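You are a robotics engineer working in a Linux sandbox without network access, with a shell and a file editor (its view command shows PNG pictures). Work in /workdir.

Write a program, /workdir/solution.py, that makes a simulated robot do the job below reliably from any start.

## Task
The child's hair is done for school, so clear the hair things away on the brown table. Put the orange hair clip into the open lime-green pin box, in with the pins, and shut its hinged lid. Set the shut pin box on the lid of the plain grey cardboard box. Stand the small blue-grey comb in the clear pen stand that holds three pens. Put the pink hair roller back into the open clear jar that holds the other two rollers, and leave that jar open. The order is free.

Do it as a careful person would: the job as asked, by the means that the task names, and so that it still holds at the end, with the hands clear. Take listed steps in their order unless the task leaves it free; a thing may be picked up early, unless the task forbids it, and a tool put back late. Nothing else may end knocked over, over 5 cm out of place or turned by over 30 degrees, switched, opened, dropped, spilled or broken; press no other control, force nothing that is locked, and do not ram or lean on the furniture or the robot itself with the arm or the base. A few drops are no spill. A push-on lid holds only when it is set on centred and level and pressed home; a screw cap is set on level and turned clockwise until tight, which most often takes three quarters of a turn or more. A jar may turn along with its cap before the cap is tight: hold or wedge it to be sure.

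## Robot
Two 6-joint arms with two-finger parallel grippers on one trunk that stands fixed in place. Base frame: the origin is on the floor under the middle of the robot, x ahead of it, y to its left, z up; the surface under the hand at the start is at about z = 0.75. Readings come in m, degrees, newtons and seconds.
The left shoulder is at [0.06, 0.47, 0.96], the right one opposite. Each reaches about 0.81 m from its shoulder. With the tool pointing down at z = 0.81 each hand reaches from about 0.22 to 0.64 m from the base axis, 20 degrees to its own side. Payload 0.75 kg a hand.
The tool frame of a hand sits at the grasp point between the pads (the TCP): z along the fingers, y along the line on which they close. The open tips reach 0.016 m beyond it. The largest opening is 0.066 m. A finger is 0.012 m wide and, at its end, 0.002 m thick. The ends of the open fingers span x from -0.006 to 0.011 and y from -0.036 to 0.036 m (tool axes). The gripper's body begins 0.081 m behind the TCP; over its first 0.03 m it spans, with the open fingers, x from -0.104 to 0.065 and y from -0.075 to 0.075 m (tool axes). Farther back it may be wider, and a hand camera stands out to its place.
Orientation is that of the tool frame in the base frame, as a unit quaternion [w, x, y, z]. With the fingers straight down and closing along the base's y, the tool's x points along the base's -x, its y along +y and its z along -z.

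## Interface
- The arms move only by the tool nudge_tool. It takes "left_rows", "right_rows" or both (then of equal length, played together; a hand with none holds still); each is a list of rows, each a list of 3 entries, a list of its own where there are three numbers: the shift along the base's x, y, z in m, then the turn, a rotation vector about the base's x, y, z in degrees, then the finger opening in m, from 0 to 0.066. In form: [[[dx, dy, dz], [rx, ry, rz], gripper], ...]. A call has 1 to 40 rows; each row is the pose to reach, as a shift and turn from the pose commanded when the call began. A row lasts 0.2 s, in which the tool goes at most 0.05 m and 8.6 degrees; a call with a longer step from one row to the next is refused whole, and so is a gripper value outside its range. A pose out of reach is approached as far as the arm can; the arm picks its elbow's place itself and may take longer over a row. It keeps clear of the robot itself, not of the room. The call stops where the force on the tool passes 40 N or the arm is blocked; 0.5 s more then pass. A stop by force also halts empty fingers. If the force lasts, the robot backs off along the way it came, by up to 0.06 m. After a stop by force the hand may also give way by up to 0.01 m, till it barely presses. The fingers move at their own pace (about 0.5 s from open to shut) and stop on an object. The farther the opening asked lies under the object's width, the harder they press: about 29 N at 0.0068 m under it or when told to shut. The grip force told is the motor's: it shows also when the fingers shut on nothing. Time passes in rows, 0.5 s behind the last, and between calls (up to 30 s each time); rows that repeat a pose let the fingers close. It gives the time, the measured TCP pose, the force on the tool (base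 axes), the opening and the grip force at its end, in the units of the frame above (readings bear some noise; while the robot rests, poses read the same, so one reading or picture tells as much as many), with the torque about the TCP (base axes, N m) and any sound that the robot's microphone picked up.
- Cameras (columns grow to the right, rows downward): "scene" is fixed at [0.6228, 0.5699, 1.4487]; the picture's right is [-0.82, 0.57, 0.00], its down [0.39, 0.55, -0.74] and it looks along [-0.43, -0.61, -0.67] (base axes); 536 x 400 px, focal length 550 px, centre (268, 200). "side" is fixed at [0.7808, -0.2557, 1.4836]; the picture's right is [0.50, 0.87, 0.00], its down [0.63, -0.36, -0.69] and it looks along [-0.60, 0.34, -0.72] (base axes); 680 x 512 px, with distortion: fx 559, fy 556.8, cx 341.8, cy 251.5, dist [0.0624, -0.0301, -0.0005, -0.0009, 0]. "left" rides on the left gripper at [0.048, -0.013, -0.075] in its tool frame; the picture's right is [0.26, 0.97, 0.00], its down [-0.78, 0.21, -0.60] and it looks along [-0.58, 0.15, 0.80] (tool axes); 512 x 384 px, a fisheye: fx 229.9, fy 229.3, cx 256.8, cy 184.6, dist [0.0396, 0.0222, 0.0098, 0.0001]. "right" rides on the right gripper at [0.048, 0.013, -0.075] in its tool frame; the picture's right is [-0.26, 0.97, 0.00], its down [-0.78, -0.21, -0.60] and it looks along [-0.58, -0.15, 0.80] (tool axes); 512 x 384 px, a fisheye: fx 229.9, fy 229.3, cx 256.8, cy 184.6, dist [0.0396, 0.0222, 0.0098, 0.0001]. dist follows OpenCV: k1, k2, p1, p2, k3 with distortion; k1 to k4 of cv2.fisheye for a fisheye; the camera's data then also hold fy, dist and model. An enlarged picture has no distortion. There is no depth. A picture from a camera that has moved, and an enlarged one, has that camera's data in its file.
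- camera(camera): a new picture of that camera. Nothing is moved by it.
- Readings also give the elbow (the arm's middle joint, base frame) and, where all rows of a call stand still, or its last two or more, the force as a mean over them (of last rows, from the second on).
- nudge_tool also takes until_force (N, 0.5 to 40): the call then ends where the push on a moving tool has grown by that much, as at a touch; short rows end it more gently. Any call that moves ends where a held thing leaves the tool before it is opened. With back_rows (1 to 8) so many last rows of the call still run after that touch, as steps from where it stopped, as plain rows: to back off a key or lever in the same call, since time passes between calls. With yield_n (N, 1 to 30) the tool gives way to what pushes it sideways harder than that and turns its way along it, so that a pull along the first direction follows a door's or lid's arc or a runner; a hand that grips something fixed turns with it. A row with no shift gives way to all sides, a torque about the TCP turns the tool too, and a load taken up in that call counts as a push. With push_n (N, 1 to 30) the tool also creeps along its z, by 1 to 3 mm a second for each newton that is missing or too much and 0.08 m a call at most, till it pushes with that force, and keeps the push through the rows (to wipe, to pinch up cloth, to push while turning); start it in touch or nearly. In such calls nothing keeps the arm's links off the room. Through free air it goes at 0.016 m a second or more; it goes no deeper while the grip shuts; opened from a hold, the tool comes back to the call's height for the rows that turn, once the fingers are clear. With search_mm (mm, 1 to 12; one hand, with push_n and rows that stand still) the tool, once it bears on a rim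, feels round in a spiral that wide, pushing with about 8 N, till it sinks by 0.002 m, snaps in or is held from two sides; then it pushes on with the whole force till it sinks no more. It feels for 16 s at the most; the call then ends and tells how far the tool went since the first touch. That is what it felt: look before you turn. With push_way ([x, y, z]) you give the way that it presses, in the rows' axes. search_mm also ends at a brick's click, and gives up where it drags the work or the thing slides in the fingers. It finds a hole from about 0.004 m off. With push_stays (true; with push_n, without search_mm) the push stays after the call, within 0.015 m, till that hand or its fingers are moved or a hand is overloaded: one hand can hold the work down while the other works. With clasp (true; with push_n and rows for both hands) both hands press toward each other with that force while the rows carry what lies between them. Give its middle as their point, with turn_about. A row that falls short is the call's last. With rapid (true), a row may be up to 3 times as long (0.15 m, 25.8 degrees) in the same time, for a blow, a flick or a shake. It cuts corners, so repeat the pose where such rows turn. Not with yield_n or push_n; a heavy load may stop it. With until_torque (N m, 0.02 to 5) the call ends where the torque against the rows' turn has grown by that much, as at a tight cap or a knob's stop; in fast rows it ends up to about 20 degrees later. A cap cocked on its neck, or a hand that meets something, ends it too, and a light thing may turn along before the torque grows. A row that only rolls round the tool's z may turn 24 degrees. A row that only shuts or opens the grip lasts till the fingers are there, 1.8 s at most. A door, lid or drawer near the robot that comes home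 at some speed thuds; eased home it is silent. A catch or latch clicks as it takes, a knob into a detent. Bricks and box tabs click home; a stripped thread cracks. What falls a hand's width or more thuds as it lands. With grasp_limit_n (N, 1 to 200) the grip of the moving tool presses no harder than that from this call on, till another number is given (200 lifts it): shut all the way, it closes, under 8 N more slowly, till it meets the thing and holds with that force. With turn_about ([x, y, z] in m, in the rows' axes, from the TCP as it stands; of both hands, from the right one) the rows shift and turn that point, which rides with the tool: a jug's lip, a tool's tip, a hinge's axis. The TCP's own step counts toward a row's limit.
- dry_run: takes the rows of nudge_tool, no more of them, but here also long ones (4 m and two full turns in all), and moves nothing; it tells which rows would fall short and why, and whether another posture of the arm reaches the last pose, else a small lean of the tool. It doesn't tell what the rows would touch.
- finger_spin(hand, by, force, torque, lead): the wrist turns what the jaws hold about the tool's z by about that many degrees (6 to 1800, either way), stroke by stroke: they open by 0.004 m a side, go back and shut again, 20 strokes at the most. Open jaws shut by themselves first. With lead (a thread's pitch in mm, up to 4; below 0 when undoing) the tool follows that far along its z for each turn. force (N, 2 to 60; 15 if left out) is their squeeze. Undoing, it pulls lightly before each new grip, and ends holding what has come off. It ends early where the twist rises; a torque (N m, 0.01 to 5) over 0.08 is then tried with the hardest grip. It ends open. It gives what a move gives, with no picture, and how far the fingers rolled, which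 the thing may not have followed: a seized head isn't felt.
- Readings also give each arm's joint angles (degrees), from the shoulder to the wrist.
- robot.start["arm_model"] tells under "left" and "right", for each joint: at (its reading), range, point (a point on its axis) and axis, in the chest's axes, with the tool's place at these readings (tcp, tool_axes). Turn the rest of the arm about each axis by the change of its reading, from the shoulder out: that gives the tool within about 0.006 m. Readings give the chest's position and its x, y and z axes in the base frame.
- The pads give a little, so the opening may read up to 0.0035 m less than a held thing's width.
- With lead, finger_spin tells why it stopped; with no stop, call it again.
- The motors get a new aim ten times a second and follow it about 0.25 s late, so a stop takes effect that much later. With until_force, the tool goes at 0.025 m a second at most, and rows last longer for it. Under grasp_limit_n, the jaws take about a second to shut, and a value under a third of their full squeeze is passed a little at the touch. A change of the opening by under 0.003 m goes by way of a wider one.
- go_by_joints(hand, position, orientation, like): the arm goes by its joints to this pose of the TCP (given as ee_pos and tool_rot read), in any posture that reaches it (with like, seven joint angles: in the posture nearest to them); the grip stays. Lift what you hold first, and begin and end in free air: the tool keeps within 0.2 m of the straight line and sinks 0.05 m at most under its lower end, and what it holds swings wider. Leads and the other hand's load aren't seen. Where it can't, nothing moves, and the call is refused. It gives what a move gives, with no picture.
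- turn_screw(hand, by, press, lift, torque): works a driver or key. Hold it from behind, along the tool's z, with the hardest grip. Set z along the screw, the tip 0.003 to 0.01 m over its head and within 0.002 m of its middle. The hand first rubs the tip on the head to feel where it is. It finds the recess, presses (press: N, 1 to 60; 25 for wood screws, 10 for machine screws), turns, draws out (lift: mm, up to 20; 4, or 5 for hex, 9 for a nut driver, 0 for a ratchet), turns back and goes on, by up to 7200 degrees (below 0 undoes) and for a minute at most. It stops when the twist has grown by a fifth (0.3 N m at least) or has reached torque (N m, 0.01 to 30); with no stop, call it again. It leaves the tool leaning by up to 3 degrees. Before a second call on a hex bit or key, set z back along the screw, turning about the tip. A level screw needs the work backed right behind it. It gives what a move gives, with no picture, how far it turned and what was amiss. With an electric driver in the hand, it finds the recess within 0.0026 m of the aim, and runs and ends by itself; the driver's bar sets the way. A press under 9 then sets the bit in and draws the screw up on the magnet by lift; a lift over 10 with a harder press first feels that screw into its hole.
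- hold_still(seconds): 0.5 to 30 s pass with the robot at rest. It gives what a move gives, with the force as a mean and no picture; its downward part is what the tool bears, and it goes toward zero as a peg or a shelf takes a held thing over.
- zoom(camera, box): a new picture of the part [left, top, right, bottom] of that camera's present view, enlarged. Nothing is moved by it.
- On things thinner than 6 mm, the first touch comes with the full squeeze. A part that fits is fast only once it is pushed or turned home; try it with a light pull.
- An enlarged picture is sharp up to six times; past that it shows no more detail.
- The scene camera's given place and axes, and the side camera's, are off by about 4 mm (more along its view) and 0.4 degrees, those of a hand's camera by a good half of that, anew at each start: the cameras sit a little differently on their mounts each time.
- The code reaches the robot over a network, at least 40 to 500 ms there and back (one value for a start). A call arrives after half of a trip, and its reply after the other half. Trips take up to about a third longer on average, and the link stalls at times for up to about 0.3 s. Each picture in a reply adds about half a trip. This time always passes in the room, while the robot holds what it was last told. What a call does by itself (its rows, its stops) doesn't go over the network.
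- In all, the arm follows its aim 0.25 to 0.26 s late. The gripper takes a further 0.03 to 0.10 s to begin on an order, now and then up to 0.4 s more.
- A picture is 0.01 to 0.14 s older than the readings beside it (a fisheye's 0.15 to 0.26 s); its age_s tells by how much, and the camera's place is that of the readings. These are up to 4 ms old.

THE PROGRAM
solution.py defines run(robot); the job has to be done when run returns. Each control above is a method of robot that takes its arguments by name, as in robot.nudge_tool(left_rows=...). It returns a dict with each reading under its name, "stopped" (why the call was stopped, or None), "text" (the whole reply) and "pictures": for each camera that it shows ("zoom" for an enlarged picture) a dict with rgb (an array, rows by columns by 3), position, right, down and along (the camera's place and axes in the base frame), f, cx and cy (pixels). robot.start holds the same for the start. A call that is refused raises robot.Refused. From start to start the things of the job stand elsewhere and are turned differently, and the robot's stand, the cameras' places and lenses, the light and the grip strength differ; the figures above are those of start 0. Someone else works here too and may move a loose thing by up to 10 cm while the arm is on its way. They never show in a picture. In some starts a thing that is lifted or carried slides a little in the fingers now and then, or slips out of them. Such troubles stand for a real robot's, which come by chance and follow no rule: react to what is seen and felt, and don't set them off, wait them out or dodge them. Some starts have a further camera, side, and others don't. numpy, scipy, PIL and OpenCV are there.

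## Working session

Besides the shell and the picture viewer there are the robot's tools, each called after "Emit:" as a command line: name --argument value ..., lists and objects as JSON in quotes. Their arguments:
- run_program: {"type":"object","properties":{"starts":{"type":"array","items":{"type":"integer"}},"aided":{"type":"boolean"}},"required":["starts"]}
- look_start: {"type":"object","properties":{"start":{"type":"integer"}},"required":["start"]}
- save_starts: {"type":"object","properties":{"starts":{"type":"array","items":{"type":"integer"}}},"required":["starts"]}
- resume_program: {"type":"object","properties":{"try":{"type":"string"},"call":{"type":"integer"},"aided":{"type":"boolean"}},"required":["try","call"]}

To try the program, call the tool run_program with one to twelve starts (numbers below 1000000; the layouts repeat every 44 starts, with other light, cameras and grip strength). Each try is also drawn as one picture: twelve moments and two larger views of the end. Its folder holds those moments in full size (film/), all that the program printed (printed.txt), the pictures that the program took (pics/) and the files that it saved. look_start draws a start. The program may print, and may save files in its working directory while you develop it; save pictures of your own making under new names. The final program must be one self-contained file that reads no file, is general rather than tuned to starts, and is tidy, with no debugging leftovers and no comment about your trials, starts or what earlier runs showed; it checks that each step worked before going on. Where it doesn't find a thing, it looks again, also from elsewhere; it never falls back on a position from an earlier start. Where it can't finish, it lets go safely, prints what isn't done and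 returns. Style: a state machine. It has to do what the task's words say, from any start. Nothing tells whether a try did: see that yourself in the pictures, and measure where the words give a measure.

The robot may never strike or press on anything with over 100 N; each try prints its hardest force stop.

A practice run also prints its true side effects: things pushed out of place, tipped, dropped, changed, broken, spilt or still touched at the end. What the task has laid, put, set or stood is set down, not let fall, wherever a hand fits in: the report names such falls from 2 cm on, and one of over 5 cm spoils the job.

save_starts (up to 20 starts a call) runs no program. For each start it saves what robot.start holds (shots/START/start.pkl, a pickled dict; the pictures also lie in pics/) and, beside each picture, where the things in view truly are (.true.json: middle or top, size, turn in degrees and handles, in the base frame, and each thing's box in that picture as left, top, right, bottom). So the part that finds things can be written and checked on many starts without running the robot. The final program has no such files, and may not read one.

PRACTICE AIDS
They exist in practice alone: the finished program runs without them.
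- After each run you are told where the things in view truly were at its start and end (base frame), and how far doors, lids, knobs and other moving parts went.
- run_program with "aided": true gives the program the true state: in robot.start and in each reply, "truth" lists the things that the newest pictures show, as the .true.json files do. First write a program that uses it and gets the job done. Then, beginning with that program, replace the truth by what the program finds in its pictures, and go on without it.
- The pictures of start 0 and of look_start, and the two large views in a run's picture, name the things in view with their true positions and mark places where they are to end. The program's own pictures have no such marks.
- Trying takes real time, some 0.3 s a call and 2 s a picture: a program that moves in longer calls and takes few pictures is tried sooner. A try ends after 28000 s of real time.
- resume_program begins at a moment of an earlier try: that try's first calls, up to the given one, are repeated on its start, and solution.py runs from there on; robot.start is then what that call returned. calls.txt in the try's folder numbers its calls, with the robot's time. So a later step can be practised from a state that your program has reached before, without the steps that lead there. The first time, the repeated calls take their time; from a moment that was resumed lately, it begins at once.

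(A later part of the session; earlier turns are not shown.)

```bash
cd /workdir/src && wc -l *.py && cat 80_job.py
```

```text
  116 10_base.py
  244 20_view.py
  291 30_arm.py
  142 40_things.py
  173 50_sight.py
  288 60_plan.py
  198 70_scene.py
  448 80_job.py
 1900 total


# ---------------------------------------------------------------- the job

# Each step with the step that must be done before it, and its words.
STEPS = {"roller": (None, "put the roller into the jar"), "comb": (None, "stand the comb in the pen stand"),
         "clip": (None, "put the clip into the pin box"), "lid": ("clip", "shut the pin box"),
         "pin box": ("lid", "set the pin box on the grey box")}

# Where the left hand looks over the table from, as x, y and heading, in turn for each survey; the right one mirrors it.
LOOKOUTS = ([(0.25, 0.12, 0), (0.45, 0.27, -75)], [(0.36, 0.1, -35), (0.42, 0.2, 20)])
PARKED = (0.28, 0.47, 0)
EASY, MOST_TRIES, MOST_TROUBLES = 8.0, 14, 12

# What is in the hand: the opening that holds it, the model that it is watched by, and where in the hand that fits.
Held = namedtuple("Held", "opening shape look")


def lookout(arm, x, y, heading):
    side = np.sign(arm.shoulder[1])
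    return Pose([x, side * y, 1.0], turn(2, side * heading * RAD) @ DOWNWARD)


class Job:
    """The state machine: each state is a method that gives the next state."""

    def __init__(self, robot):
        self.robot, self.scene = robot, Scene()
        self.arms = [Arm(robot, name) for name in ("left", "right")]
        self.done, self.tries = set(), Counter()
        self.step = self.name = self.holder = self.plan = self.held = None
        self.scene.table.add(self.fixed_view(robot.start["pictures"]["scene"]))

    # Looking.

    def picture(self, camera):
        return self.robot.camera(camera=camera)["pictures"][camera]

    def fixed_view(self, picture):
        view = View(picture)
        for arm in self.arms:
            arm.hide_in(view)
        self.hide_load(view)
        return view

    def hide_load(self, view):
        if self.held:
            view.hide(self.arm.pose.apply((self.load()[:, None] + grid(*[[-0.002, 0.002]] * 3)).reshape(-1, 3)))

    def look(self):
        view = View(self.picture(self.arm.name))
        view.located = self.arm.locate(view, self.scene.table)
        return view

    def inspect(self, name):
        """Close views of a thing from two sides."""
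        target, points = self.scene.pose(name).p * [1, 1, 0] + self.scene.body(name)[:, 2].max() * UP, self.scene.points()
        choices = {arm: [vantage(arm, target, 0.075, heading * RAD, points) for heading in (-60, 60)] for arm in self.arms}
        self.use(min(self.arms, key=lambda arm: sum(c for c, _ in choices[arm]) - 0.5 * (arm is self.arm)))
        views = []
        for cost, hand in sorted(choices[self.arm], key=lambda c: norm(self.arm.joints_for(c[1]) - self.arm.q)):
            if np.isfinite(cost):
                self.travel(hand)
                self.arm.open()
                views.append(self.look())
        if not views:
            raise Trouble(f"no hand can look at the {name}")
        return views

    def peek(self, name, view):
        """Steps aside to where the fingers and their load hide least of the thing, and looks from there."""
        arm, body = self.arm, self.scene.body(name)[None]
        shifts = grid(*[np.arange(-0.09, 0.1, 0.03)] * 2, [0.01, 0.04])
        hands = arm.pose.shifted(shifts)
        shown = np.array([view.at(hand @ arm.lens_pose()).sample(view.cue(View.shown), body).mean() for hand in hands])
        joints = arm.joints_for(hands)
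        able = (arm.slack(joints) > 0) & (clearance(hands, arm.opening, self.load(), self.obstacles()) > 0.015)
        if able.any():
            self.travel(hands[np.where(able, shown - 1.5 * norm(shifts) - 0.2 * strain(joints), -np.inf).argmax()])
        view = self.look()
        self.hide_load(view)
        return view

    def has_moved(self, name, view):
        """Finds a thing again in this view, with the scene camera's help if need be; tells whether it was moved."""
        before = self.scene.pose(name)
        if not (self.scene.follow(name, [view]) or self.scene.follow(name, [view, self.fixed_view(self.picture("scene"))])):
            raise Trouble(f"the {name} is no longer where it was")
        step = before.step_to(self.scene.pose(name))
        return norm(step[:3]) > 0.005 or norm(step[3:]) > 6 * RAD

    def sight_load(self, view, spread):
        """Where in the hand the picture shows the load, if it may have slid by so much between the pads."""
        hand = self.arm.pose
        thing = hand @ self.held.look
        modes = pivoting(thing, hand, [0.002, 0.0004, 0.002], [1, 4, 1]) * spread
        seen = fit([view], self.held.shape, thing, modes, self.scene.things[self.name].angle)
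        return seen._replace(pose=hand.inv() @ seen.pose)

    def check_hold(self, view):
        """Makes sure that the thing is still held, and tells whether it sits as it did; if not, notes how it sits now."""
        if abs(self.arm.opening - self.held.opening) > 0.004 or self.arm.opening < 0.001:
            raise Trouble(f"the {self.name} has slipped")
        steady, *slid = (self.sight_load(view, spread) for spread in (0.15, 1, 3))
        seen = best_of(slid)
        if seen.quality < max(1.3 * steady.quality, CONVINCING[self.name]):
            return True
        self.plan = self.plan._replace(grasp=self.plan.grasp @ self.held.look @ seen.pose.inv())
        self.held = self.held._replace(look=seen.pose)
        return False

    # Moving.

    def load(self):
        """Points on what the hand carries, in its frame."""
        if not self.held:
            return np.zeros((1, 3))
        return self.plan.grasp.inv().apply(SHAPES[self.name].body(self.scene.things[self.name].angle)[::3])

    def obstacles(self):
        return self.scene.points(self.name if self.held else None)

    def travel(self, hand):
        self.arm.follow(route(self.arm, hand, self.load(), self.obstacles(), (3.5 if self.held else 5.5) * RAD))

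    def park(self):
        if norm(self.arm.pose.p - lookout(self.arm, *PARKED).p) > 0.04:
            self.travel(lookout(self.arm, *PARKED))

    def use(self, arm):
        if arm is not self.arm:
            self.park()
            self.arm = arm

    def lower(self, hand, rise):
        """Comes in along the rise in ever shorter moves, and backs out if something is in the way."""
        for left in (0.08, 0.06, 0.04, 0.024, 0.012, 0.004, 0):
            if left < norm(rise) - 0.006:
                goal = hand.shifted(left * unit(rise))
                self.arm.move(goal, 0.006)
                if (self.arm.pose.p - goal.p) @ unit(rise) > 0.008:
                    self.arm.move(hand.shifted(rise))
                    raise Trouble("something is in the hand's way")

    def let_go(self, play, rise):
        """Opens the fingers by the play and draws back along the rise."""
        pose = self.arm.pose @ self.plan.grasp.inv()
        if not self.holder:
            pose = standing(*pose.apply(SHAPES[self.name].solids[0]).mean(0)[:2], self.plan.place.yaw)
        self.scene.things[self.name] = self.scene.things[self.name]._replace(pose=pose)
        width, self.held = self.held.opening, None
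        self.arm.grip(width + 0.001 + play)
        self.arm.move(self.arm.pose.shifted(0.5 * rise), 0.004)
        self.arm.move(self.arm.pose.shifted(0.6 * rise))

    # Planning.

    def places(self, name):
        pose, points = self.scene.pose(HOLDERS[name]), self.scene.points(name)
        if name == "roller":
            return places_in_jar(pose, points)
        if name == "comb":
            return places_in_stand(pose, points)
        if name == "clip":
            return places_in_box(pose, self.scene.pose(name), points)
        return places_on_grey_box(pose)

    def stopovers(self, name, arms, hands, costs):
        """Places on the table that these hand poses reach, the cheaper the easier it is to go on from there."""
        poses, own = self.scene.free_spots(name)
        own = own + 2 * norm(poses.p - self.scene.pose(name).p)
        onward, points = grasps_of(name, Sighting(standing(0, 0), 0.0, 1.0)), self.scene.points(name)
        placing = [placing_costs(arm, onward, self.places(name), points).min(1) for arm in self.arms]
        ahead = cost_by_pose(self.arms, onward.hands, onward.costs + np.array(placing), poses)
        best = np.argsort(own + np.minimum(ahead, 20) + cost_by_pose(arms, hands, costs, poses))[:24]
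        ahead = [min((picking_costs(arm, onward, poses[i], points) + cost).min() for arm, cost in zip(self.arms, placing))
                 for i in best]
        if name == "pin box" and not self.scene.latched:
            ahead = np.add(ahead, [self.plan_lid(poses[i]).cost for i in best])
        turns = ROLLER_TURNS if name == "roller" else Pose()[None]
        return varied(poses[best].shifted(0.0005 * UP), own[best] + np.minimum(ahead, 100), RISE, 0.009, turns)

    def plan_carrying(self, name, direct=True):
        """The best way to carry a thing: straight to its holder, or else to the table first; also gives that holder."""
        pose = self.scene.pose(name)
        grasps, points = grasps_of(name, self.scene.things[name]), (self.scene.points(), self.scene.points(name))
        plan = best_plan(self.arms, grasps, pose, self.places(name), *points) if direct else NO_PLAN
        if plan.cost > EASY:
            picking = [picking_costs(arm, grasps, pose, points[0]) for arm in self.arms]
            stop = best_plan(self.arms, grasps, pose, self.stopovers(name, self.arms, grasps.hands, picking), *points)
            if stop.cost + 3 < min(plan.cost, 100):
                return stop._replace(cost=stop.cost + 3), None
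        return plan, HOLDERS[name]

    def plan_lid(self, pose):
        return plan_shutting(self.arms, self.scene.things["pin box"]._replace(pose=pose), self.scene.points("pin box"))

    def plan_step(self, step):
        """Gives the thing to handle next for this step, the plan, and the holder that it goes to."""
        if step in ("roller", "comb", "pin box"):
            return step, *self.plan_carrying(step)
        box, others = self.scene.pose("pin box"), self.scene.points("pin box", "clip", "roller")
        shut, choice = grasps_of("pin box", Sighting(box, 0.0, 1.0)), (None, NO_PLAN, None)
        if min(picking_costs(arm, shut, box, others).min() for arm in self.arms) < EASY:
            choice = ("pin box", self.plan_lid(box), None) if step == "lid" else ("clip", *self.plan_carrying("clip"))
        if choice[1].cost < (np.inf if self.tries[step] else EASY):
            return choice
        return min(choice, ("pin box", *self.plan_carrying("pin box", direct=False)), key=lambda c: c[1].cost)

    def plan_placing(self):
        """Chooses the place anew for the grip as it is, on the table if the holder is out of reach; gives the play there."""
        arm, grasp, hands = self.arm, self.plan.grasp, self.plan.grasp[None]
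        grasps = Grasps(hands, np.zeros(1), None, self.held.opening + 0.001)
        while True:
            places = self.places(self.name) if self.holder else self.stopovers(self.name, [arm], hands, [np.zeros(1)])
            swing = np.abs(arm.joints_for(places.poses @ grasp) - arm.joints_for(self.plan.place @ grasp)).max(-1)
            costs = placing_costs(arm, grasps, places, self.obstacles())[0] + np.minimum(swing, 1.5)
            if np.isfinite(costs).any():
                self.plan = self.plan._replace(place=places.poses[costs.argmin()], rise=places.rises[costs.argmin()])
                return places.play
            if not self.holder:
                raise Trouble(f"there is no place to set the {self.name} down")
            self.holder = None

    def above_place(self):
        return (self.plan.place @ self.plan.grasp).shifted(self.plan.rise)

    # The states.

    def survey(self):
        """Looks over the whole table, from other places each time, and finds the things."""
        scene = self.scene
        self.tries["survey"] += 1
        for self.arm in sorted(self.arms, key=lambda arm: arm is not self.arm):
            self.park()
        views = [self.fixed_view(self.picture("scene"))]
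        scene.table.add(views[0])
        for self.arm in self.arms[::-1]:
            self.arm.open()
            own = []
            for spot in LOOKOUTS[(self.tries["survey"] - 1) % len(LOOKOUTS)] + [PARKED]:
                self.travel(lookout(self.arm, *spot))
                own.append(self.look())
                if own[-1].located:
                    scene.table.add(own[-1])
                    views.append(own[-1])
            if self.tries["survey"] == 1:
                self.arm.find_fingertips(own)
            if not any(view.located for view in own):
                raise Trouble(f"the {self.arm.name} hand's pictures don't match the table")
        for name in CONVINCING:
            if name not in self.done and not (name in scene.things and scene.follow(name, views)):
                scene.contents.pop(name, None)
                scene.find(name, views)
        if "pin box" in scene.things and scene.things["pin box"].angle > AJAR:
            self.done.discard("lid")
        scene.map_clutter(views)
        if "stand" in scene.things and "stand" not in scene.contents:
            scene.study_stand(views)
            close = self.inspect("stand")
            scene.follow("stand", views + close)
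            scene.study_stand(views + close)
        if "jar" in scene.things and "roller" not in self.done and scene.study_jar(views) != 2:
            scene.study_jar(self.inspect("jar"))
        for name, holder in HOLDERS.items():
            if self.tries[name] and name not in self.done and holder in scene.things and not scene.is_apart(name):
                self.check_stowed(name)
        return self.choose

    def choose(self):
        """Takes the first open step that is easy, or else the least hard."""
        steps = [step for step, (before, _) in STEPS.items()
                 if step not in self.done and before in self.done | {None} and self.tries[step] < MOST_TRIES]
        choices = []
        for step in steps:
            needed = {"pin box"} if step == "lid" else {step, HOLDERS[step]}
            if needed <= set(self.scene.things):
                choices.append((step, *self.plan_step(step)))
                if choices[-1][2].cost < 2 * EASY:
                    break
        choices = [choice for choice in choices if np.isfinite(choice[2].cost)]
        if not choices:
            if steps:
                raise Trouble("no way is seen to " + " or to ".join(STEPS[step][1] for step in steps))
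            return self.finish
        self.step, self.name, self.plan, self.holder = min(choices, key=lambda choice: choice[2].cost)
        self.tries[self.step] += 1
        self.use(self.plan.arm)
        return self.shut if self.plan.grasp is None else self.pick

    def pick(self):
        """Comes down on the thing, looking twice on the way, and takes it."""
        arm, name, scene = self.arm, self.name, self.scene
        grasps = grasps_of(name, scene.things[name])

        def hand():
            return scene.pose(name) @ self.plan.grasp

        above = hand().shifted(RISE)
        hovers = above.shifted(np.array([-above.R[:, 2], UP, 0.5 * UP, 0 * UP]) * STAND_OFF)
        joints = arm.joints_for(hovers)
        able = ((arm.slack(joints) > 0) & (np.abs(joints - joints[-1]).max(-1) < 1)
                & (hand_gap(hovers, FULLY_OPEN, scene.points()) > 0.012))
        arm.grip(FULLY_OPEN if able.any() else grasps.opening)
        self.travel(hovers[able.argmax() if able.any() else -1])
        if self.has_moved(name, self.look()):
            return self.choose
        arm.grip(grasps.opening)
        arm.move(hand().shifted(RISE + 0.015 * UP))
        arm.move(hand().shifted(RISE), 0.006)
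        if self.has_moved(name, self.look()):
            arm.follow(arm.raised(arm.q, 0.03))
            return self.choose
        self.lower(hand(), RISE)
        if hand().p[2] < TABLE + 0.004:
            arm.move(hand().shifted(-0.003 * UP), touching=True)
        elif arm.pose.p[2] > hand().p[2] + 0.0025:
            arm.move(hand(), touching=True)
        if arm.pose.p[2] > hand().p[2] + 0.005:
            raise Trouble(f"the fingers don't get down to the {name}")
        width = arm.grip(0)
        if not max(0.6 * grasps.width - 0.002, 0.0008) < width < grasps.width + 0.005:
            arm.grip(grasps.opening)
            raise Trouble(f"the fingers did not close on the {name}")
        view = self.look()
        seen = scene.refit(name, [view], scene.things[name], 0.6)
        if seen.quality > CONVINCING[name]:
            scene.things[name] = seen
        self.plan = self.plan._replace(grasp=scene.pose(name).inv() @ arm.pose)
        self.held = Held(width, shape_of(name, scene.pose(name)), self.plan.grasp.inv())
        self.held = self.held._replace(look=self.sight_load(view, 1).pose)
        self.tries["holding"] = 0
        arm.move(arm.pose.shifted(RISE), 0.006)
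        return self.deliver

    def deliver(self):
        """Carries the thing above its place, looks until all is as planned, lowers it and lets go."""
        arm, scene, just_seen = self.arm, self.scene, False
        self.check_hold(self.look())
        play = self.plan_placing()
        for _ in range(8):
            if norm(arm.pose.step_to(self.above_place()) * [1, 1, 1, 0.1, 0.1, 0.1]) > 0.02:
                self.travel(self.above_place().shifted(0.012 * UP))
            arm.move(self.above_place(), 0.006)
            view = self.look()
            steady = self.check_hold(view)
            self.hide_load(view)
            if self.holder and not scene.confirm(self.holder, view) and not just_seen:
                view, steady = self.peek(self.holder, view), False
                just_seen = not self.has_moved(self.holder, view)
                if self.holder == "jar":
                    scene.study_jar([view])
            if self.holder or not steady:
                play = self.plan_placing()
            if steady and norm(arm.pose.step_to(self.above_place()) * [1, 1, 0.5, 0.05, 0.05, 0.05]) < 0.005:
                break
        else:
            raise Trouble(f"the {self.name} can't be lined up with its place")
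        self.lower(self.plan.place @ self.plan.grasp, self.plan.rise)
        if self.holder == "grey box" and not arm.touch_down(0.014):
            raise Trouble("the grey box is not felt under the pin box")
        self.let_go(play, self.plan.rise)
        return self.verify

    def shut(self):
        """Swings the lid over with the closed fingertips, so slowly that the box stays put, and presses it home."""
        arm = self.arm
        arm.open()
        self.travel(self.plan.place.shifted(2 * RISE))
        if self.has_moved("pin box", self.look()):
            return self.choose
        box = self.scene.things["pin box"]
        sweep = Pose(box.pose.apply(lid_sweep(box.angle)), self.plan.place.R)
        arm.grip(0.002)
        self.lower(sweep[0], 2 * RISE)
        arm.clicked = False
        arm.follow(arm.joints_for(sweep[1:-4]))
        for depth in (-0.002, 0.003, 0.007, 0.012, 0.018):
            if not arm.clicked:
                arm.move(sweep[-1].shifted(-depth * UP), 0.003, touching=True)
        arm.move(sweep[-1].shifted(RISE))
        self.scene.things["pin box"] = box._replace(angle=0.0)
        return self.verify

    def check_stowed(self, name):
        views = self.inspect(HOLDERS[name])
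        if name != "pin box":
            self.scene.follow(HOLDERS[name], views)
        if self.scene.is_stowed(name, views):
            self.done.add(name)
            self.scene.stow(name)
        elif name in ("roller", "comb"):
            self.scene.things.pop(name, None)
        return name in self.done

    def verify(self):
        """Looks whether the thing just handled is as it should be."""
        if self.holder:
            if not self.check_stowed(self.name):
                raise Trouble(f"the {self.name} is not seen in its place")
        elif not self.scene.follow(self.name, self.inspect(self.name)):
            raise Trouble(f"the {self.name} is not where it was left")
        elif self.plan.grasp is None and self.scene.things["pin box"].angle < AJAR:
            self.scene.latched = self.arm.clicked or self.tries["lid"] > 2
            if self.scene.latched:
                self.scene.things["pin box"] = self.scene.things["pin box"]._replace(angle=0.0)
                self.done.add("lid")
        return self.choose

    def recover(self):
        """With a load, tries its holder once more and then the table; with none, starts again from a fresh look."""
        self.tries["trouble"] += 1
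        if self.held and self.arm.grip(0) < max(0.4 * self.held.opening, 0.001):
            self.held = None
        if not self.held:
            self.arm.follow(self.arm.raised(self.arm.q, 0.04))
            return self.survey if self.tries["trouble"] < MOST_TROUBLES else self.finish
        self.tries["holding"] += 1
        self.held = self.held._replace(opening=self.arm.opening)
        if self.tries["holding"] > 1:
            self.holder = None
        return self.deliver if self.tries["holding"] < 4 else self.set_down

    def set_down(self):
        """The last resort: lowers the load straight down until it rests on something."""
        try:
            self.arm.touch_down(self.arm.pose.p[2] - TABLE)
        finally:
            self.let_go(0.009, RISE)
        return self.survey

    def finish(self):
        self.park()


def run(robot):
    job = Job(robot)
    state = job.survey
    while state and job.tries["trouble"] < 2 * MOST_TROUBLES:
        try:
            state = state()
        except (Trouble, robot.Refused) as trouble:
            print(f"Trouble: {trouble}")
            state = job.recover
    for step, (_, words) in STEPS.items():
        if step not in job.done:
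            print(f"Not done: {words}")
```

```bash
cd /workdir/src && cat 40_things.py 60_plan.py
```

```text
# ---------------------------------------------------------------- the things: their shapes and how they look

def outline(length, width, radius, z):
    """A level rounded rectangle, centred, its length along x."""
    angles = (np.arange(4)[:, None] + np.linspace(0, 1, 5)).ravel() * np.pi / 2
    corners = np.repeat([[1, 1], [-1, 1], [-1, -1], [1, -1]], 5, 0) * [length / 2 - radius, width / 2 - radius]
    return np.c_[corners + radius * np.c_[np.cos(angles), np.sin(angles)], np.full(20, z)]


def circle(radius, z):
    return outline(2 * radius, 2 * radius, radius, z)


def prism(length, width, radius, low, high):
    return np.vstack([outline(length, width, radius, z) for z in (low, high)])


def walls(solid, spacing=0.004):
    """Points on a prism's walls, closest together under its top."""
    loops = [np.vstack([loop, loop[:1]]) for loop in np.split(solid, 2)]
    run = np.r_[0, np.cumsum(norm(np.diff(loops[1], axis=0)) + 1e-9)]
    low, high = (np.stack([np.interp(np.arange(0, run[-1], spacing), run, c) for c in loop.T], -1) for loop in loops)
    shares = np.linspace(0, 1, 2 + int(norm(high[0] - low[0]) / 0.014))[:, None, None] ** 1.3
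    return (high + shares * (low - high)).reshape(-1, 3)


def block(solid, spacing=0.004):
    """Points on a prism's walls and top."""
    top = solid[20:]
    inner = [walls(np.tile(top.mean(0) + (top - top.mean(0)) * k, (2, 1)), 2 * spacing) for k in (0.7, 0.35)]
    return np.unique(np.vstack([walls(solid, spacing), *inner]), axis=0)


def greenness(view):
    r, g, b = view.relative().transpose(2, 0, 1)
    return np.clip(np.minimum(g - b, 2.5 * (g - r) + 0.3) - 0.12, 0, None)


def orangeness(view):
    r, g, b = view.relative().transpose(2, 0, 1)
    return 2 * np.clip(np.minimum(r - g, 1.5 * (g - b)) - 0.06, 0, None)


def blueness(view):
    light, rg, gb = view.cue(View.tones)
    return 5 * np.clip(np.minimum(-gb, -1.5 * rg), -0.1, 0.5) - np.clip(light - 0.3, 0, 1)


def deep_blue(view):
    _, rg, gb = view.cue(View.tones)
    return (gb < -0.2) & (rg < -0.19)


def pinkness(view):
    light, rg, gb = view.cue(View.tones)
    return 0.5 * light + 4 * np.clip(np.minimum(-gb, rg + 0.25), -0.1, 0.25)


def paleness(view):
    light, rg, _ = view.cue(View.tones)
    return light + 2 * np.clip(-rg, 0, 0.3)


def brightness(view):
    return view.cue(View.tones)[0]


def haze(view):
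    light, rg, _ = view.cue(View.tones)
    return light + 8 * np.clip(-rg, -0.1, 0.25)


class Shape:
    """A thing's model, with its origin under its middle.

    The cue is high on the thing and low around it. Solids are convex and known by their silhouettes; rims are
    level loops, with the sign of the cue's step from outside to inside; a lid is solids that swing on the hinge.
    The body is points on its surface.
    It looks the same after a turn by 1 / turns of a circle; 0 stands for a round thing.
    """

    def __init__(self, cue, solids=(), rims=(), body=None, turns=2, lid=()):
        self.cue, self.solids, self.rims, self.turns, self.lid = cue, list(solids), list(rims), turns, lid
        self.points = walls(solids[0]) if body is None else body
        self.girth = np.ptp(self.points[:, :2], axis=0).min() / 2

    def parts(self, angle):
        return self.solids + [swung(part, angle) for part in self.lid] + [rim for rim, _ in self.rims]

    def body(self, angle=0.0):
        return np.vstack([self.points, swung(LID_BODY, angle)]) if self.lid else self.points


def swung(points, angle):
    """Points of the pin box's lid, given from its hinge, with the lid open by the angle."""
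    return Pose(HINGE, turn(0, -angle)).apply(points)


HINGE = np.array([0, 0.030, 0.02])
BOX_HEIGHT, BOX_FLOOR, SHUT_HEIGHT, AJAR = 0.02, 0.004, 0.0267, 5 * RAD
BOX = prism(0.0625, 0.0557, 0.0078, 0, BOX_HEIGHT)
LID = prism(0.064, 0.057, 0.0078, 0.001, 0.0067) - [0, 0.0306, 0]
TAB = prism(0.018, 0.007, 0.0005, 0.001, 0.0035) - [0, 0.061, 0]
BARREL = prism(0.04, 0.004, 0.0005, -0.002, 0.002)
LID_BODY = np.vstack([block(LID), walls(TAB, 0.002), grid([-0.005, 0, 0.005], [-0.06], [-0.006, -0.002])])
CLIP_JAW = np.array([[x, side * y, z] for side in (1, -1)
                     for x, y, z in ((-0.0245, 0.0066, 0.012), (0, 0.0066, 0.0075), (0.025, 0.0055, 0.0025))])
COMB_LENGTH, COMB_WIDTH, COMB_THICKNESS = 0.0977, 0.0288, 0.003
GREY_BOX_HEIGHT = 0.063
ROLLER_RADIUS, ROLLER_HEIGHT = 0.011, 0.06
ROLLER = prism(0.022, 0.022, ROLLER_RADIUS, 0, ROLLER_HEIGHT)
RING = [(circle(0.0114, ROLLER_HEIGHT), 1), (circle(0.008, ROLLER_HEIGHT), -1)]
JAR_HEIGHT, JAR_FLOOR = 0.089, 0.004
STAND_SIDE, STAND_HEIGHT, STAND_FLOOR = 0.0687, 0.077, 0.003
DIVIDERS = [prism(0.002, 0.064, 0, STAND_FLOOR, 0.07) + [0.003, 0, 0],
            prism(0.035, 0.002, 0, STAND_FLOOR, 0.07) + [-0.0145, 0.0155, 0]]

# The red, the orange and the lilac pen: how well a colour fits, and from what height up it has that colour.
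PEN_LENGTH, PEN_RADIUS = 0.133, 0.0042
PEN_COLOURS = ((lambda rg, gb: 2 * np.minimum(rg - 0.3, 1 - 4 * gb), 0.088),
               (lambda rg, gb: 5 * np.minimum(rg + 0.05, gb), 0.088),
               (lambda rg, gb: 14 * np.min([-gb - 0.05, rg - gb + 0.04, 0.1 - rg], 0), 0.0))

SHAPES = {
    "pin box": Shape(greenness, [BOX], turns=1, lid=[LID, TAB, BARREL],
                     body=np.vstack([walls(BOX), walls(prism(0.0575, 0.051, 0.0055, 0.01, BOX_HEIGHT), 0.003)])),
    "clip": Shape(orangeness, [np.vstack([outline(0.05, 0.0115, 0.0005, 0), CLIP_JAW])], turns=1,
                  body=walls(prism(0.05, 0.012, 0.0005, 0, 0.008), 0.003)),
    "comb": Shape(blueness, [prism(COMB_LENGTH, COMB_WIDTH, 0.001, 0, COMB_THICKNESS)]),
    "grey box": Shape(paleness, rims=[(outline(0.092, 0.072, 0.001, GREY_BOX_HEIGHT), 1)],
                      body=block(prism(0.092, 0.072, 0.001, 0, GREY_BOX_HEIGHT), 0.008)),
    "roller": Shape(pinkness, [ROLLER], turns=0, body=walls(ROLLER, 0.003)),
    "lying roller": Shape(pinkness, rims=[(outline(ROLLER_HEIGHT, 0.024, 0.001, ROLLER_RADIUS), 1)], body=ROLLER),
    "ring": Shape(brightness, rims=RING, turns=0, body=walls(ROLLER, 0.003)),
    "jar": Shape(haze, [np.vstack([circle(0.0335, 0), circle(0.0325, 0.088)])], turns=0,
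                 body=np.vstack([walls(prism(0.067, 0.067, 0.0335, 0, JAR_HEIGHT), 0.008),
                                 walls(prism(0.061, 0.061, 0.0305, 0.08, JAR_HEIGHT), 0.003)])),
    "stand": Shape(haze, [prism(STAND_SIDE, STAND_SIDE, 0.003, 0, STAND_HEIGHT)], turns=4,
                   body=np.vstack([walls(prism(STAND_SIDE, STAND_SIDE, 0.003, 0, STAND_HEIGHT), 0.008),
                                   walls(prism(0.0637, 0.0637, 0.001, 0.075, STAND_HEIGHT), 0.003)])),
    "dividers": Shape(haze, DIVIDERS, turns=1, body=np.vstack([walls(d, 0.003) for d in DIVIDERS])),
}


# ---------------------------------------------------------------- choosing grasps and places

# The hand behind its fingers: the rail, the camera, the housing opposite it and the wrist, as low and high corners.
HAND_BOXES = np.array([[[-0.031, -0.077, -0.119], [0.028, 0.077, -0.088]], [[0, -0.03, -0.125], [0.062, 0.03, -0.086]],
                       [[-0.118, -0.025, -0.16], [0, 0.025, -0.103]], [[-0.038, -0.035, -0.29], [0.032, 0.035, -0.119]]])
HAND_CORNERS = np.vstack([grid(*box.T) for box in HAND_BOXES])
# The robot's base plate and shoulders, with the margin that it keeps from them.
ROBOT_BODY = np.vstack([grid(np.arange(0.06, 0.18, 0.028), np.arange(-0.55, 0.56, 0.02), [0.79, 0.83, 0.868]),
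                        grid([0.125], np.outer([1, -1], np.arange(0.41, 0.54, 0.02)).ravel(), np.arange(0.89, 1.05, 0.02))])
RISE, STAND_OFF = 0.03 * UP, 0.055
SLANTS = np.vstack([np.zeros(3), 0.6 * turn(2, np.arange(8) * np.pi / 4)[:, :, 0]])

# Hand poses in a thing's frame with a cost each, the opening to come with, and the thing's width between the pads.
Grasps = namedtuple("Grasps", "hands costs opening width")
# Poses for a thing, each with a cost and the shift to where its way in begins, and how far the fingers may open there.
Places = namedtuple("Places", "poses costs rises play")
Plan = namedtuple("Plan", "cost arm grasp place rise")
NO_PLAN = Plan(np.inf, None, None, None, None)


def hand_gap(hands, opening, points):
    """How far each hand pose stays from the points and, but for its fingertips, from the table."""
    p, R = hands.p.reshape(-1, 3), hands.R.reshape(-1, 3, 3)
    fingers = grid([-0.0052, 0.0052], [-opening / 2, opening / 2], [0])
    gaps = np.minimum((R[:, 2] @ HAND_CORNERS.T).min(1), (R[:, 2] @ fingers.T).min(1) + 0.02) + p[:, 2] - TABLE
    for part in (np.s_[i:i + 24] for i in range(0, len(p), 24)):
        middles = p[part] - 0.13 * R[part, :, 2]
        near = points[(np.abs(points - middles.mean(0)) < 0.18 + np.ptp(middles, axis=0)).all(1)]
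        if len(near):
            axes = np.float32(R[part].transpose(2, 0, 1))
            x, y, z = axes @ np.float32(near.T) - (axes * np.float32(p[part])).sum(-1, keepdims=True)
            y, back = np.abs(y), np.clip(-z, 0, 0.058)
            out = y - opening / 2
            beside = 0.95 * (np.abs(x) - 0.0052 - 0.335 * back + 0.2 * np.maximum(out, 0))
            across = np.maximum(0.05 * back - out, 0.9 * (out - 0.0023 - 0.455 * back))
            gap = np.maximum(np.maximum(beside, across), np.maximum(z, -0.1 - z))
            for low, high in np.float32(HAND_BOXES):
                gap = np.minimum(gap, np.maximum(np.maximum(np.maximum(low[0] - x, x - high[0]), y - high[1]),
                                                 np.maximum(low[2] - z, z - high[2])))
            gaps[part] = np.minimum(gaps[part], gap.min(1))
    return gaps.reshape(hands.p.shape[:-1])


def gap_cost(gap):
    return np.where(gap > 0, 6 * np.clip(1 - gap / 0.009, 0, 1) ** 2 + 0.5 * np.clip(1 - gap / 0.025, 0, 1), np.inf)


def lowering_cost(hands, rises, opening, points):
    """The cost of how near the hands come to the points on their way in to these poses."""
    rises = np.broadcast_to(rises, hands.p.shape)
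    _, first, same = np.unique(np.round(np.c_[hands.p * 2000, hands.R.reshape(-1, 9) * 50, rises * 200]), axis=0,
                               return_index=True, return_inverse=True)
    hands, rises, gaps = hands[first], rises[first], np.ones(len(first))
    for share in np.linspace(0, 1, 2 + int(norm(rises).max() / 0.02)) ** 1.5:
        left = gaps > 0
        gaps[left] = np.minimum(gaps[left], hand_gap(hands[left].shifted(share * rises[left]), opening, points))
    return gap_cost(gaps)[same.ravel()]


def reach_cost(arm, hands, rises=RISE):
    """The cost of how near the arm comes to its limits, and of how poorly its camera sees the table."""
    low, high = arm.joints_for(hands), arm.joints_for(hands.shifted(rises))
    slack = np.where(np.abs(high - low).max(-1) < 1, np.minimum(arm.slack(low), arm.slack(high)), -1)
    view = np.arccos(np.clip(-hands.R[..., 2, :] @ arm.mount.R[:, 2], -1, 1))
    return np.where(slack > 0, 2 * np.clip(1 - slack / (14 * RAD), 0, 1) ** 2 + strain(low) + 0.3 * view ** 4, np.inf)


def pinches(spots, pitches, rolls=(0,)):
    """Hand poses and their costs; a spot is where the lowest fingertip corner's level is met, and a heading."""
    index, flip, pitch, roll = grid(range(len(spots)), [0, np.pi], np.array(pitches) * RAD, np.array(rolls) * RAD).T
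    spots = np.array(spots, float)[index.astype(int)]
    R = turn(2, spots[:, 3] + flip) @ turn(0, roll) @ turn(1, pitch) @ DOWNWARD
    lift = 0.0052 * np.abs(np.sin(pitch)) + 0.012 * np.abs(np.sin(roll))
    return Pose(spots[:, :3] + lift[:, None] * UP, R), 0.5 * pitch ** 2 + (roll / (11 * RAD)) ** 2


def grasps_of(name, seen):
    """The ways to take a thing as it stands or lies."""
    pose, pitches = seen.pose, range(-50, 51, 5)

    def spot(x, y, z, heading=0.0):
        return [*pose.apply(np.array([[x, y, z]]))[0], pose.yaw + heading]

    if name == "comb":
        ends = [spot(side * (COMB_LENGTH / 2 - 0.011), 0, 0) for side in (1, -1)]
        (hands, costs), opening, width = pinches(ends, pitches), 0.048, COMB_WIDTH
    elif name == "clip":
        middle = [*spot(-0.002, 0, 0.005)[:2], pose.apply(SHAPES[name].body())[:, 2].min() + 0.001, pose.yaw]
        (hands, costs), opening, width = pinches([middle], pitches, range(-18, 19, 6)), 0.028, 0.012
    elif name == "roller" and upright(pose):
        top = pose.apply(ROLLER[np.argsort(pose.apply(ROLLER)[:, 2])[20:]]).mean(0) - 0.01 * UP
        spots = [[*top, heading] for heading in np.arange(12) * np.pi / 12]
        (hands, costs), opening, width = pinches(spots, range(-42, 43, 6)), 0.044, 2 * ROLLER_RADIUS
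    elif name == "roller":
        ends = [[*spot(0, 0, z)[:2], spot(0, 0, z)[2] - 0.006, np.arctan2(pose.R[1, 2], pose.R[0, 2])]
                for z in (0.01, ROLLER_HEIGHT - 0.01)]
        (hands, costs), opening, width = pinches(ends, pitches), 0.044, 2 * ROLLER_RADIUS
    elif seen.angle < 10 * RAD:
        beside_tab = [spot(side * x, 0.0007, z) for side in (1, -1) for x, z in ((0.01, 0.005), (0.015, 0.008), (0.02, 0.011))]
        (hands, costs), opening, width = pinches(beside_tab, pitches), FULLY_OPEN, 0.059
        costs += ((pose.inv() @ hands).p[:, 0] / 0.015) ** 4 / 3
    else:
        sides = [spot(side * 0.03, y, 0.01, np.pi / 2) for side in (1, -1) for y in (-0.012, -0.004)]
        front = [spot(x, -0.0267, 0.01) for x in (-0.012, 0.012)]
        (hands, costs), opening, width = pinches(sides + front, range(-45, 46, 6), (-8, 0, 8)), 0.018, 0.0025
    return Grasps(pose.inv() @ hands, costs, opening, width)


def picking_costs(arm, grasps, pose, points):
    hands = pose @ grasps.hands
    costs = grasps.costs + reach_cost(arm, hands)
    able = np.isfinite(costs)
    if able.any():
        costs[able] += lowering_cost(hands[able], RISE, grasps.opening, points)
    return costs


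def placing_costs(arm, grasps, places, points, wanted=True):
    """The cost of each place, one a column, for each wanted grasp."""
    hands = places.poses[None] @ grasps.hands[:, None]
    costs = np.where(np.reshape(wanted, (-1, 1)), places.costs + reach_cost(arm, hands, places.rises), np.inf)
    able = np.isfinite(costs)
    if able.any():
        costs[able] += lowering_cost(hands[able], places.rises[able.nonzero()[1]], grasps.width + places.play, points)
    return costs


def room(poses, body, points, way=UP):
    """How far a thing stays from the points on its way in to each pose, all of them at one height."""
    above = points[points[:, 2] > poses[0].apply(body)[:, 2].min()]
    flat = np.eye(3) - np.outer(way, way)
    return cKDTree(above @ flat).query(poses.apply(body) @ flat)[0].min(-1)


def varied(poses, costs, rises, play, turns=Pose()[None]):
    """Each of the poses in each of the thing's own equivalent turns."""
    a, b = grid(np.flatnonzero(np.isfinite(costs)), range(len(turns))).astype(int).T
    return Places(poses[a] @ turns[b], costs[a], np.broadcast_to(rises, poses.p.shape)[a], play)


def about(middle, *rotations):
    """Every combination of the rotations, as turns about the middle point."""
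    R = np.array([np.linalg.multi_dot([np.eye(3), *combination]) for combination in itertools.product(*rotations)])
    return Pose(middle, R) @ Pose(-np.array(middle))


HALF_TURNS = [turn(axis, [0, np.pi]) for axis in range(3)]
ROLLER_TURNS = about([0, 0, ROLLER_HEIGHT / 2], turn(2, np.arange(24) * np.pi / 12), HALF_TURNS[0])


def places_in_jar(jar, points):
    """Beside the other rollers: in where there is most room, then a little towards the middle for the fingers."""
    spots = grid(*[np.arange(-0.02, 0.0201, 0.001)] * 2)
    spots = spots[norm(spots) < 0.02]
    gaps = room(jar @ standing(*spots.T, z=JAR_FLOOR), circle(ROLLER_RADIUS, 0), points)
    entry = spots[gaps.argmax()]
    inwards, fall = grid([0, 0.002], np.arange(0.002, 0.018, 0.003)).T
    poses = jar @ standing(*(entry - inwards[:, None] * unit(entry)).T, z=JAR_FLOOR + fall)
    rises = (jar @ standing(*entry, z=JAR_HEIGHT + 0.02)).p - poses.p
    return varied(poses, (fall / 0.014) ** 2 + (inwards / 0.003) ** 2, rises, 0.004, ROLLER_TURNS)


def places_in_stand(stand, points):
    """Upright or leaning a little; room counts most at the rim, since lower down the pens and walls guide it."""
    points = points[norm(points - stand.p - 0.07 * UP) < 0.1]
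    edge = np.linspace([COMB_LENGTH / 2, -COMB_WIDTH / 2, 0], [COMB_LENGTH / 2, COMB_WIDTH / 2, 0], 11)
    middle = COMB_THICKNESS / 2 * UP
    spots = grid(np.arange(-0.029, 0.0291, 0.001), np.arange(-0.018, 0.0181, 0.003))
    found = []
    for yaw, lean, height in grid(np.arange(24) * np.pi / 12, [0, 10 * RAD], [0.002, 0.011, 0.019]):
        tilted = Pose(R=turn(1, lean + np.pi / 2)) @ Pose(-edge[5] - middle)
        poses = stand @ standing(0, 0, yaw, STAND_FLOOR + height) @ standing(*spots.T, z=0) @ tilted
        way = -poses.R[0, :, 0]
        deep, high = (room(poses, edge + middle, points[points[:, 2] > TABLE + level], way) - COMB_THICKNESS / 2
                      for level in (0, 0.055))
        costs = gap_cost(np.minimum(high, deep + 0.005)) + 0.1 * gap_cost(deep) + (height / 0.019) ** 2
        found.append((costs.min(), poses.p[costs.argmin()], poses.R[0], way * (STAND_HEIGHT + 0.015 - height)))
    costs, p, R, rises = map(np.array, zip(*found))
    costs[costs > costs.min() + 5] = np.inf
    return varied(Pose(p, R), costs, rises, 0.008, about(middle, HALF_TURNS[0], HALF_TURNS[2]))


def places_in_box(box, clip, points):
    lying = Pose([0, 0, 0.006], turn(2, -clip.yaw) @ clip.R) @ Pose([0, 0, -0.006])
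    y, yaw, tip, roll = grid([-0.005, 0], np.arange(-45, 46, 15) * RAD, [-0.2, 0, 0.2], [-0.25, 0, 0.25]).T
    height = BOX_FLOOR + 0.008 + 0.02 * np.abs(tip) + 0.008 * np.abs(roll)
    poses = box @ standing(0, y, yaw, height) @ Pose(R=turn(1, tip) @ turn(0, roll)) @ lying
    costs = 0.5 * gap_cost(room(poses, SHAPES["clip"].body(), points) - 0.001) + (tip / 0.2) ** 2 + (roll / 0.35) ** 2
    return varied(poses, costs, RISE, 0.007, about([0, 0, 0], HALF_TURNS[2]))


def places_on_grey_box(grey_box):
    yaw = np.arange(24) * np.pi / 12
    return varied(grey_box @ standing(0, 0, yaw, GREY_BOX_HEIGHT), 0.4 * np.sin(2 * yaw) ** 2, RISE, 0.007)


def best_plan(arms, grasps, pose, places, pick_points, place_points):
    """The cheapest way for one arm to take the thing from its pose to one of the places."""
    plans = []
    for arm in arms:
        picking = picking_costs(arm, grasps, pose, pick_points)
        costs = picking[:, None] + placing_costs(arm, grasps, places, place_points, picking < picking.min() + 5)
        g, p = np.nonzero(np.isfinite(costs))
        if len(g):
            swing = arm.joints_for(places.poses[p] @ grasps.hands[g]) - arm.joints_for(pose @ grasps.hands[g])
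            costs = costs[g, p] + 0.15 * np.abs(swing).max(-1) ** 2
            best = costs.argmin()
            plans.append(Plan(costs[best], arm, grasps.hands[g[best]], places.poses[p[best]], places.rises[p[best]]))
    return min(plans, key=lambda plan: plan.cost, default=NO_PLAN)


def cost_by_pose(arms, hands, costs, poses):
    """For a thing at each of the poses, the least cost over the arms and over the hand poses in its frame."""
    least = np.full(len(poses), np.inf)
    for arm, cost in zip(arms, costs):
        for index in np.argsort(cost)[:30]:
            if np.isfinite(cost[index]):
                least = np.minimum(least, cost[index] + reach_cost(arm, poses @ hands[index]))
    return least


def lid_sweep(angle):
    """A fingertip's way, in the pin box's frame, from behind the open lid round the hinge to the shut lid's top."""
    angles = (angle + 24 * RAD) * (1 - np.linspace(0, 1, 91) ** 1.3)
    return HINGE + turn(0, -angles) @ [0, -0.047, SHUT_HEIGHT - BOX_HEIGHT]


def plan_shutting(arms, box, points):
    """The cheapest arm and hand orientation to swing the lid shut with; the plan's place is where it sets out."""
    sweep = box.pose.apply(lid_sweep(box.angle))
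    hands, costs = pinches([[0, 0, 0, box.pose.yaw + k * np.pi / 6] for k in range(6)], range(-45, 46, 15), (-12, 0, 12))
    start = Pose(sweep[0], hands.R)
    costs = 0.5 * costs + lowering_cost(start, RISE, 0, np.vstack([points, box.pose.apply(SHAPES["pin box"].body(box.angle))]))
    costs += sum(gap_cost(hand_gap(Pose(tip, hands.R), 0, points)) for tip in sweep[[40, 65, 90]])
    costs += 3 * np.clip(hands.R[:, :, 2] @ box.pose.R[:, 1], 0, 1) ** 2
    plans = []
    for arm in arms:
        path = arm.joints_for(Pose(sweep[:, None], hands.R))
        total = costs + np.max([reach_cost(arm, Pose(tip, hands.R)) for tip in sweep[::18]], 0)
        total[np.ptp(path, axis=0).max(-1) > 1.2] = np.inf
        plans.append(Plan(total.min(), arm, None, start[total.argmin()], RISE))
    return min(plans, key=lambda plan: plan.cost)


def vantage(arm, target, distance, heading, points):
    """A hand pose that looks down at the target, as steeply as the arm can, with its cost."""
    tilt, further = grid(np.arange(0, 51, 10) * RAD, [0, 0.03, 0.06]).T
    R = turn(2, np.arctan2(*(target - arm.shoulder)[1::-1])) @ turn(1, -tilt) @ turn(2, heading) @ DOWNWARD
    hands = Pose(target + 0.015 * R[..., 0] - (distance + further)[:, None] * R[..., 2], R)
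    joints = arm.joints_for(hands)
    able = (arm.slack(joints) > 2 * RAD) & (hand_gap(hands, FULLY_OPEN, points) > 0.025)
    costs = np.where(able, tilt ** 2 + 5 * further + strain(joints), np.inf)
    return costs.min(), hands[costs.argmin()]


def clearance(hands, opening, load, points):
    """How far each hand pose keeps the hand and its load from the points and from the table."""
    carried = hands.apply(load)
    near = points[((points > carried.min((0, 1)) - 0.04) & (points < carried.max((0, 1)) + 0.04)).all(1)]
    gaps = cKDTree(np.vstack([near, [0, 0, 0]])).query(carried)[0]
    return np.minimum(np.minimum(gaps, carried[..., 2] - TABLE).min(-1), hand_gap(hands, opening, points))


def route(arm, goal, load, points, pace):
    """Joint positions up, across and down to the goal, no higher than it takes to keep the hand and its load clear."""
    def gaps(path):
        return clearance(arm.true_pose(path), arm.opening, load, points)

    def ease(q, slant):
        return np.minimum(gaps(arm.raised(q, 0.06, slant)), 0.014).mean() - 0.001 * norm(slant)

    ends, best = (arm.q, arm.joints_for(goal)), (0.004, None)
    slants = [SLANTS[0] if ease(q, SLANTS[0]) > 0.013 else max(SLANTS, key=lambda slant: ease(q, slant)) for q in ends]
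    for level in TABLE + np.arange(0, 0.31, 0.025):
        up, down = (unstretched(arm.raised(q, max(level - pose.p[2], 0), slant))
                    for q, pose, slant in zip(ends, (arm.pose, goal), slants))
        count = 2 * int(np.abs((down[-1] - up[-1]) * [1, 1, 1, 0.7, 0.7, 0.6]).max() / pace) + 3
        across = np.linspace(up[-1], down[-1], count)
        gap = gaps(across).min()
        if gap > best[0] and all(leg.min() > min(0.003, leg[0] - 0.001) for leg in (gaps(up), gaps(down))):
            best = gap, np.vstack([up[1:], across[::2], down[::-1]])
            if gap > 0.022:
                break
    if best[1] is None or arm.slack(ends[1]) < -2 * RAD:
        raise Trouble(f"the {arm.name} arm finds no clear way")
    return best[1]
```

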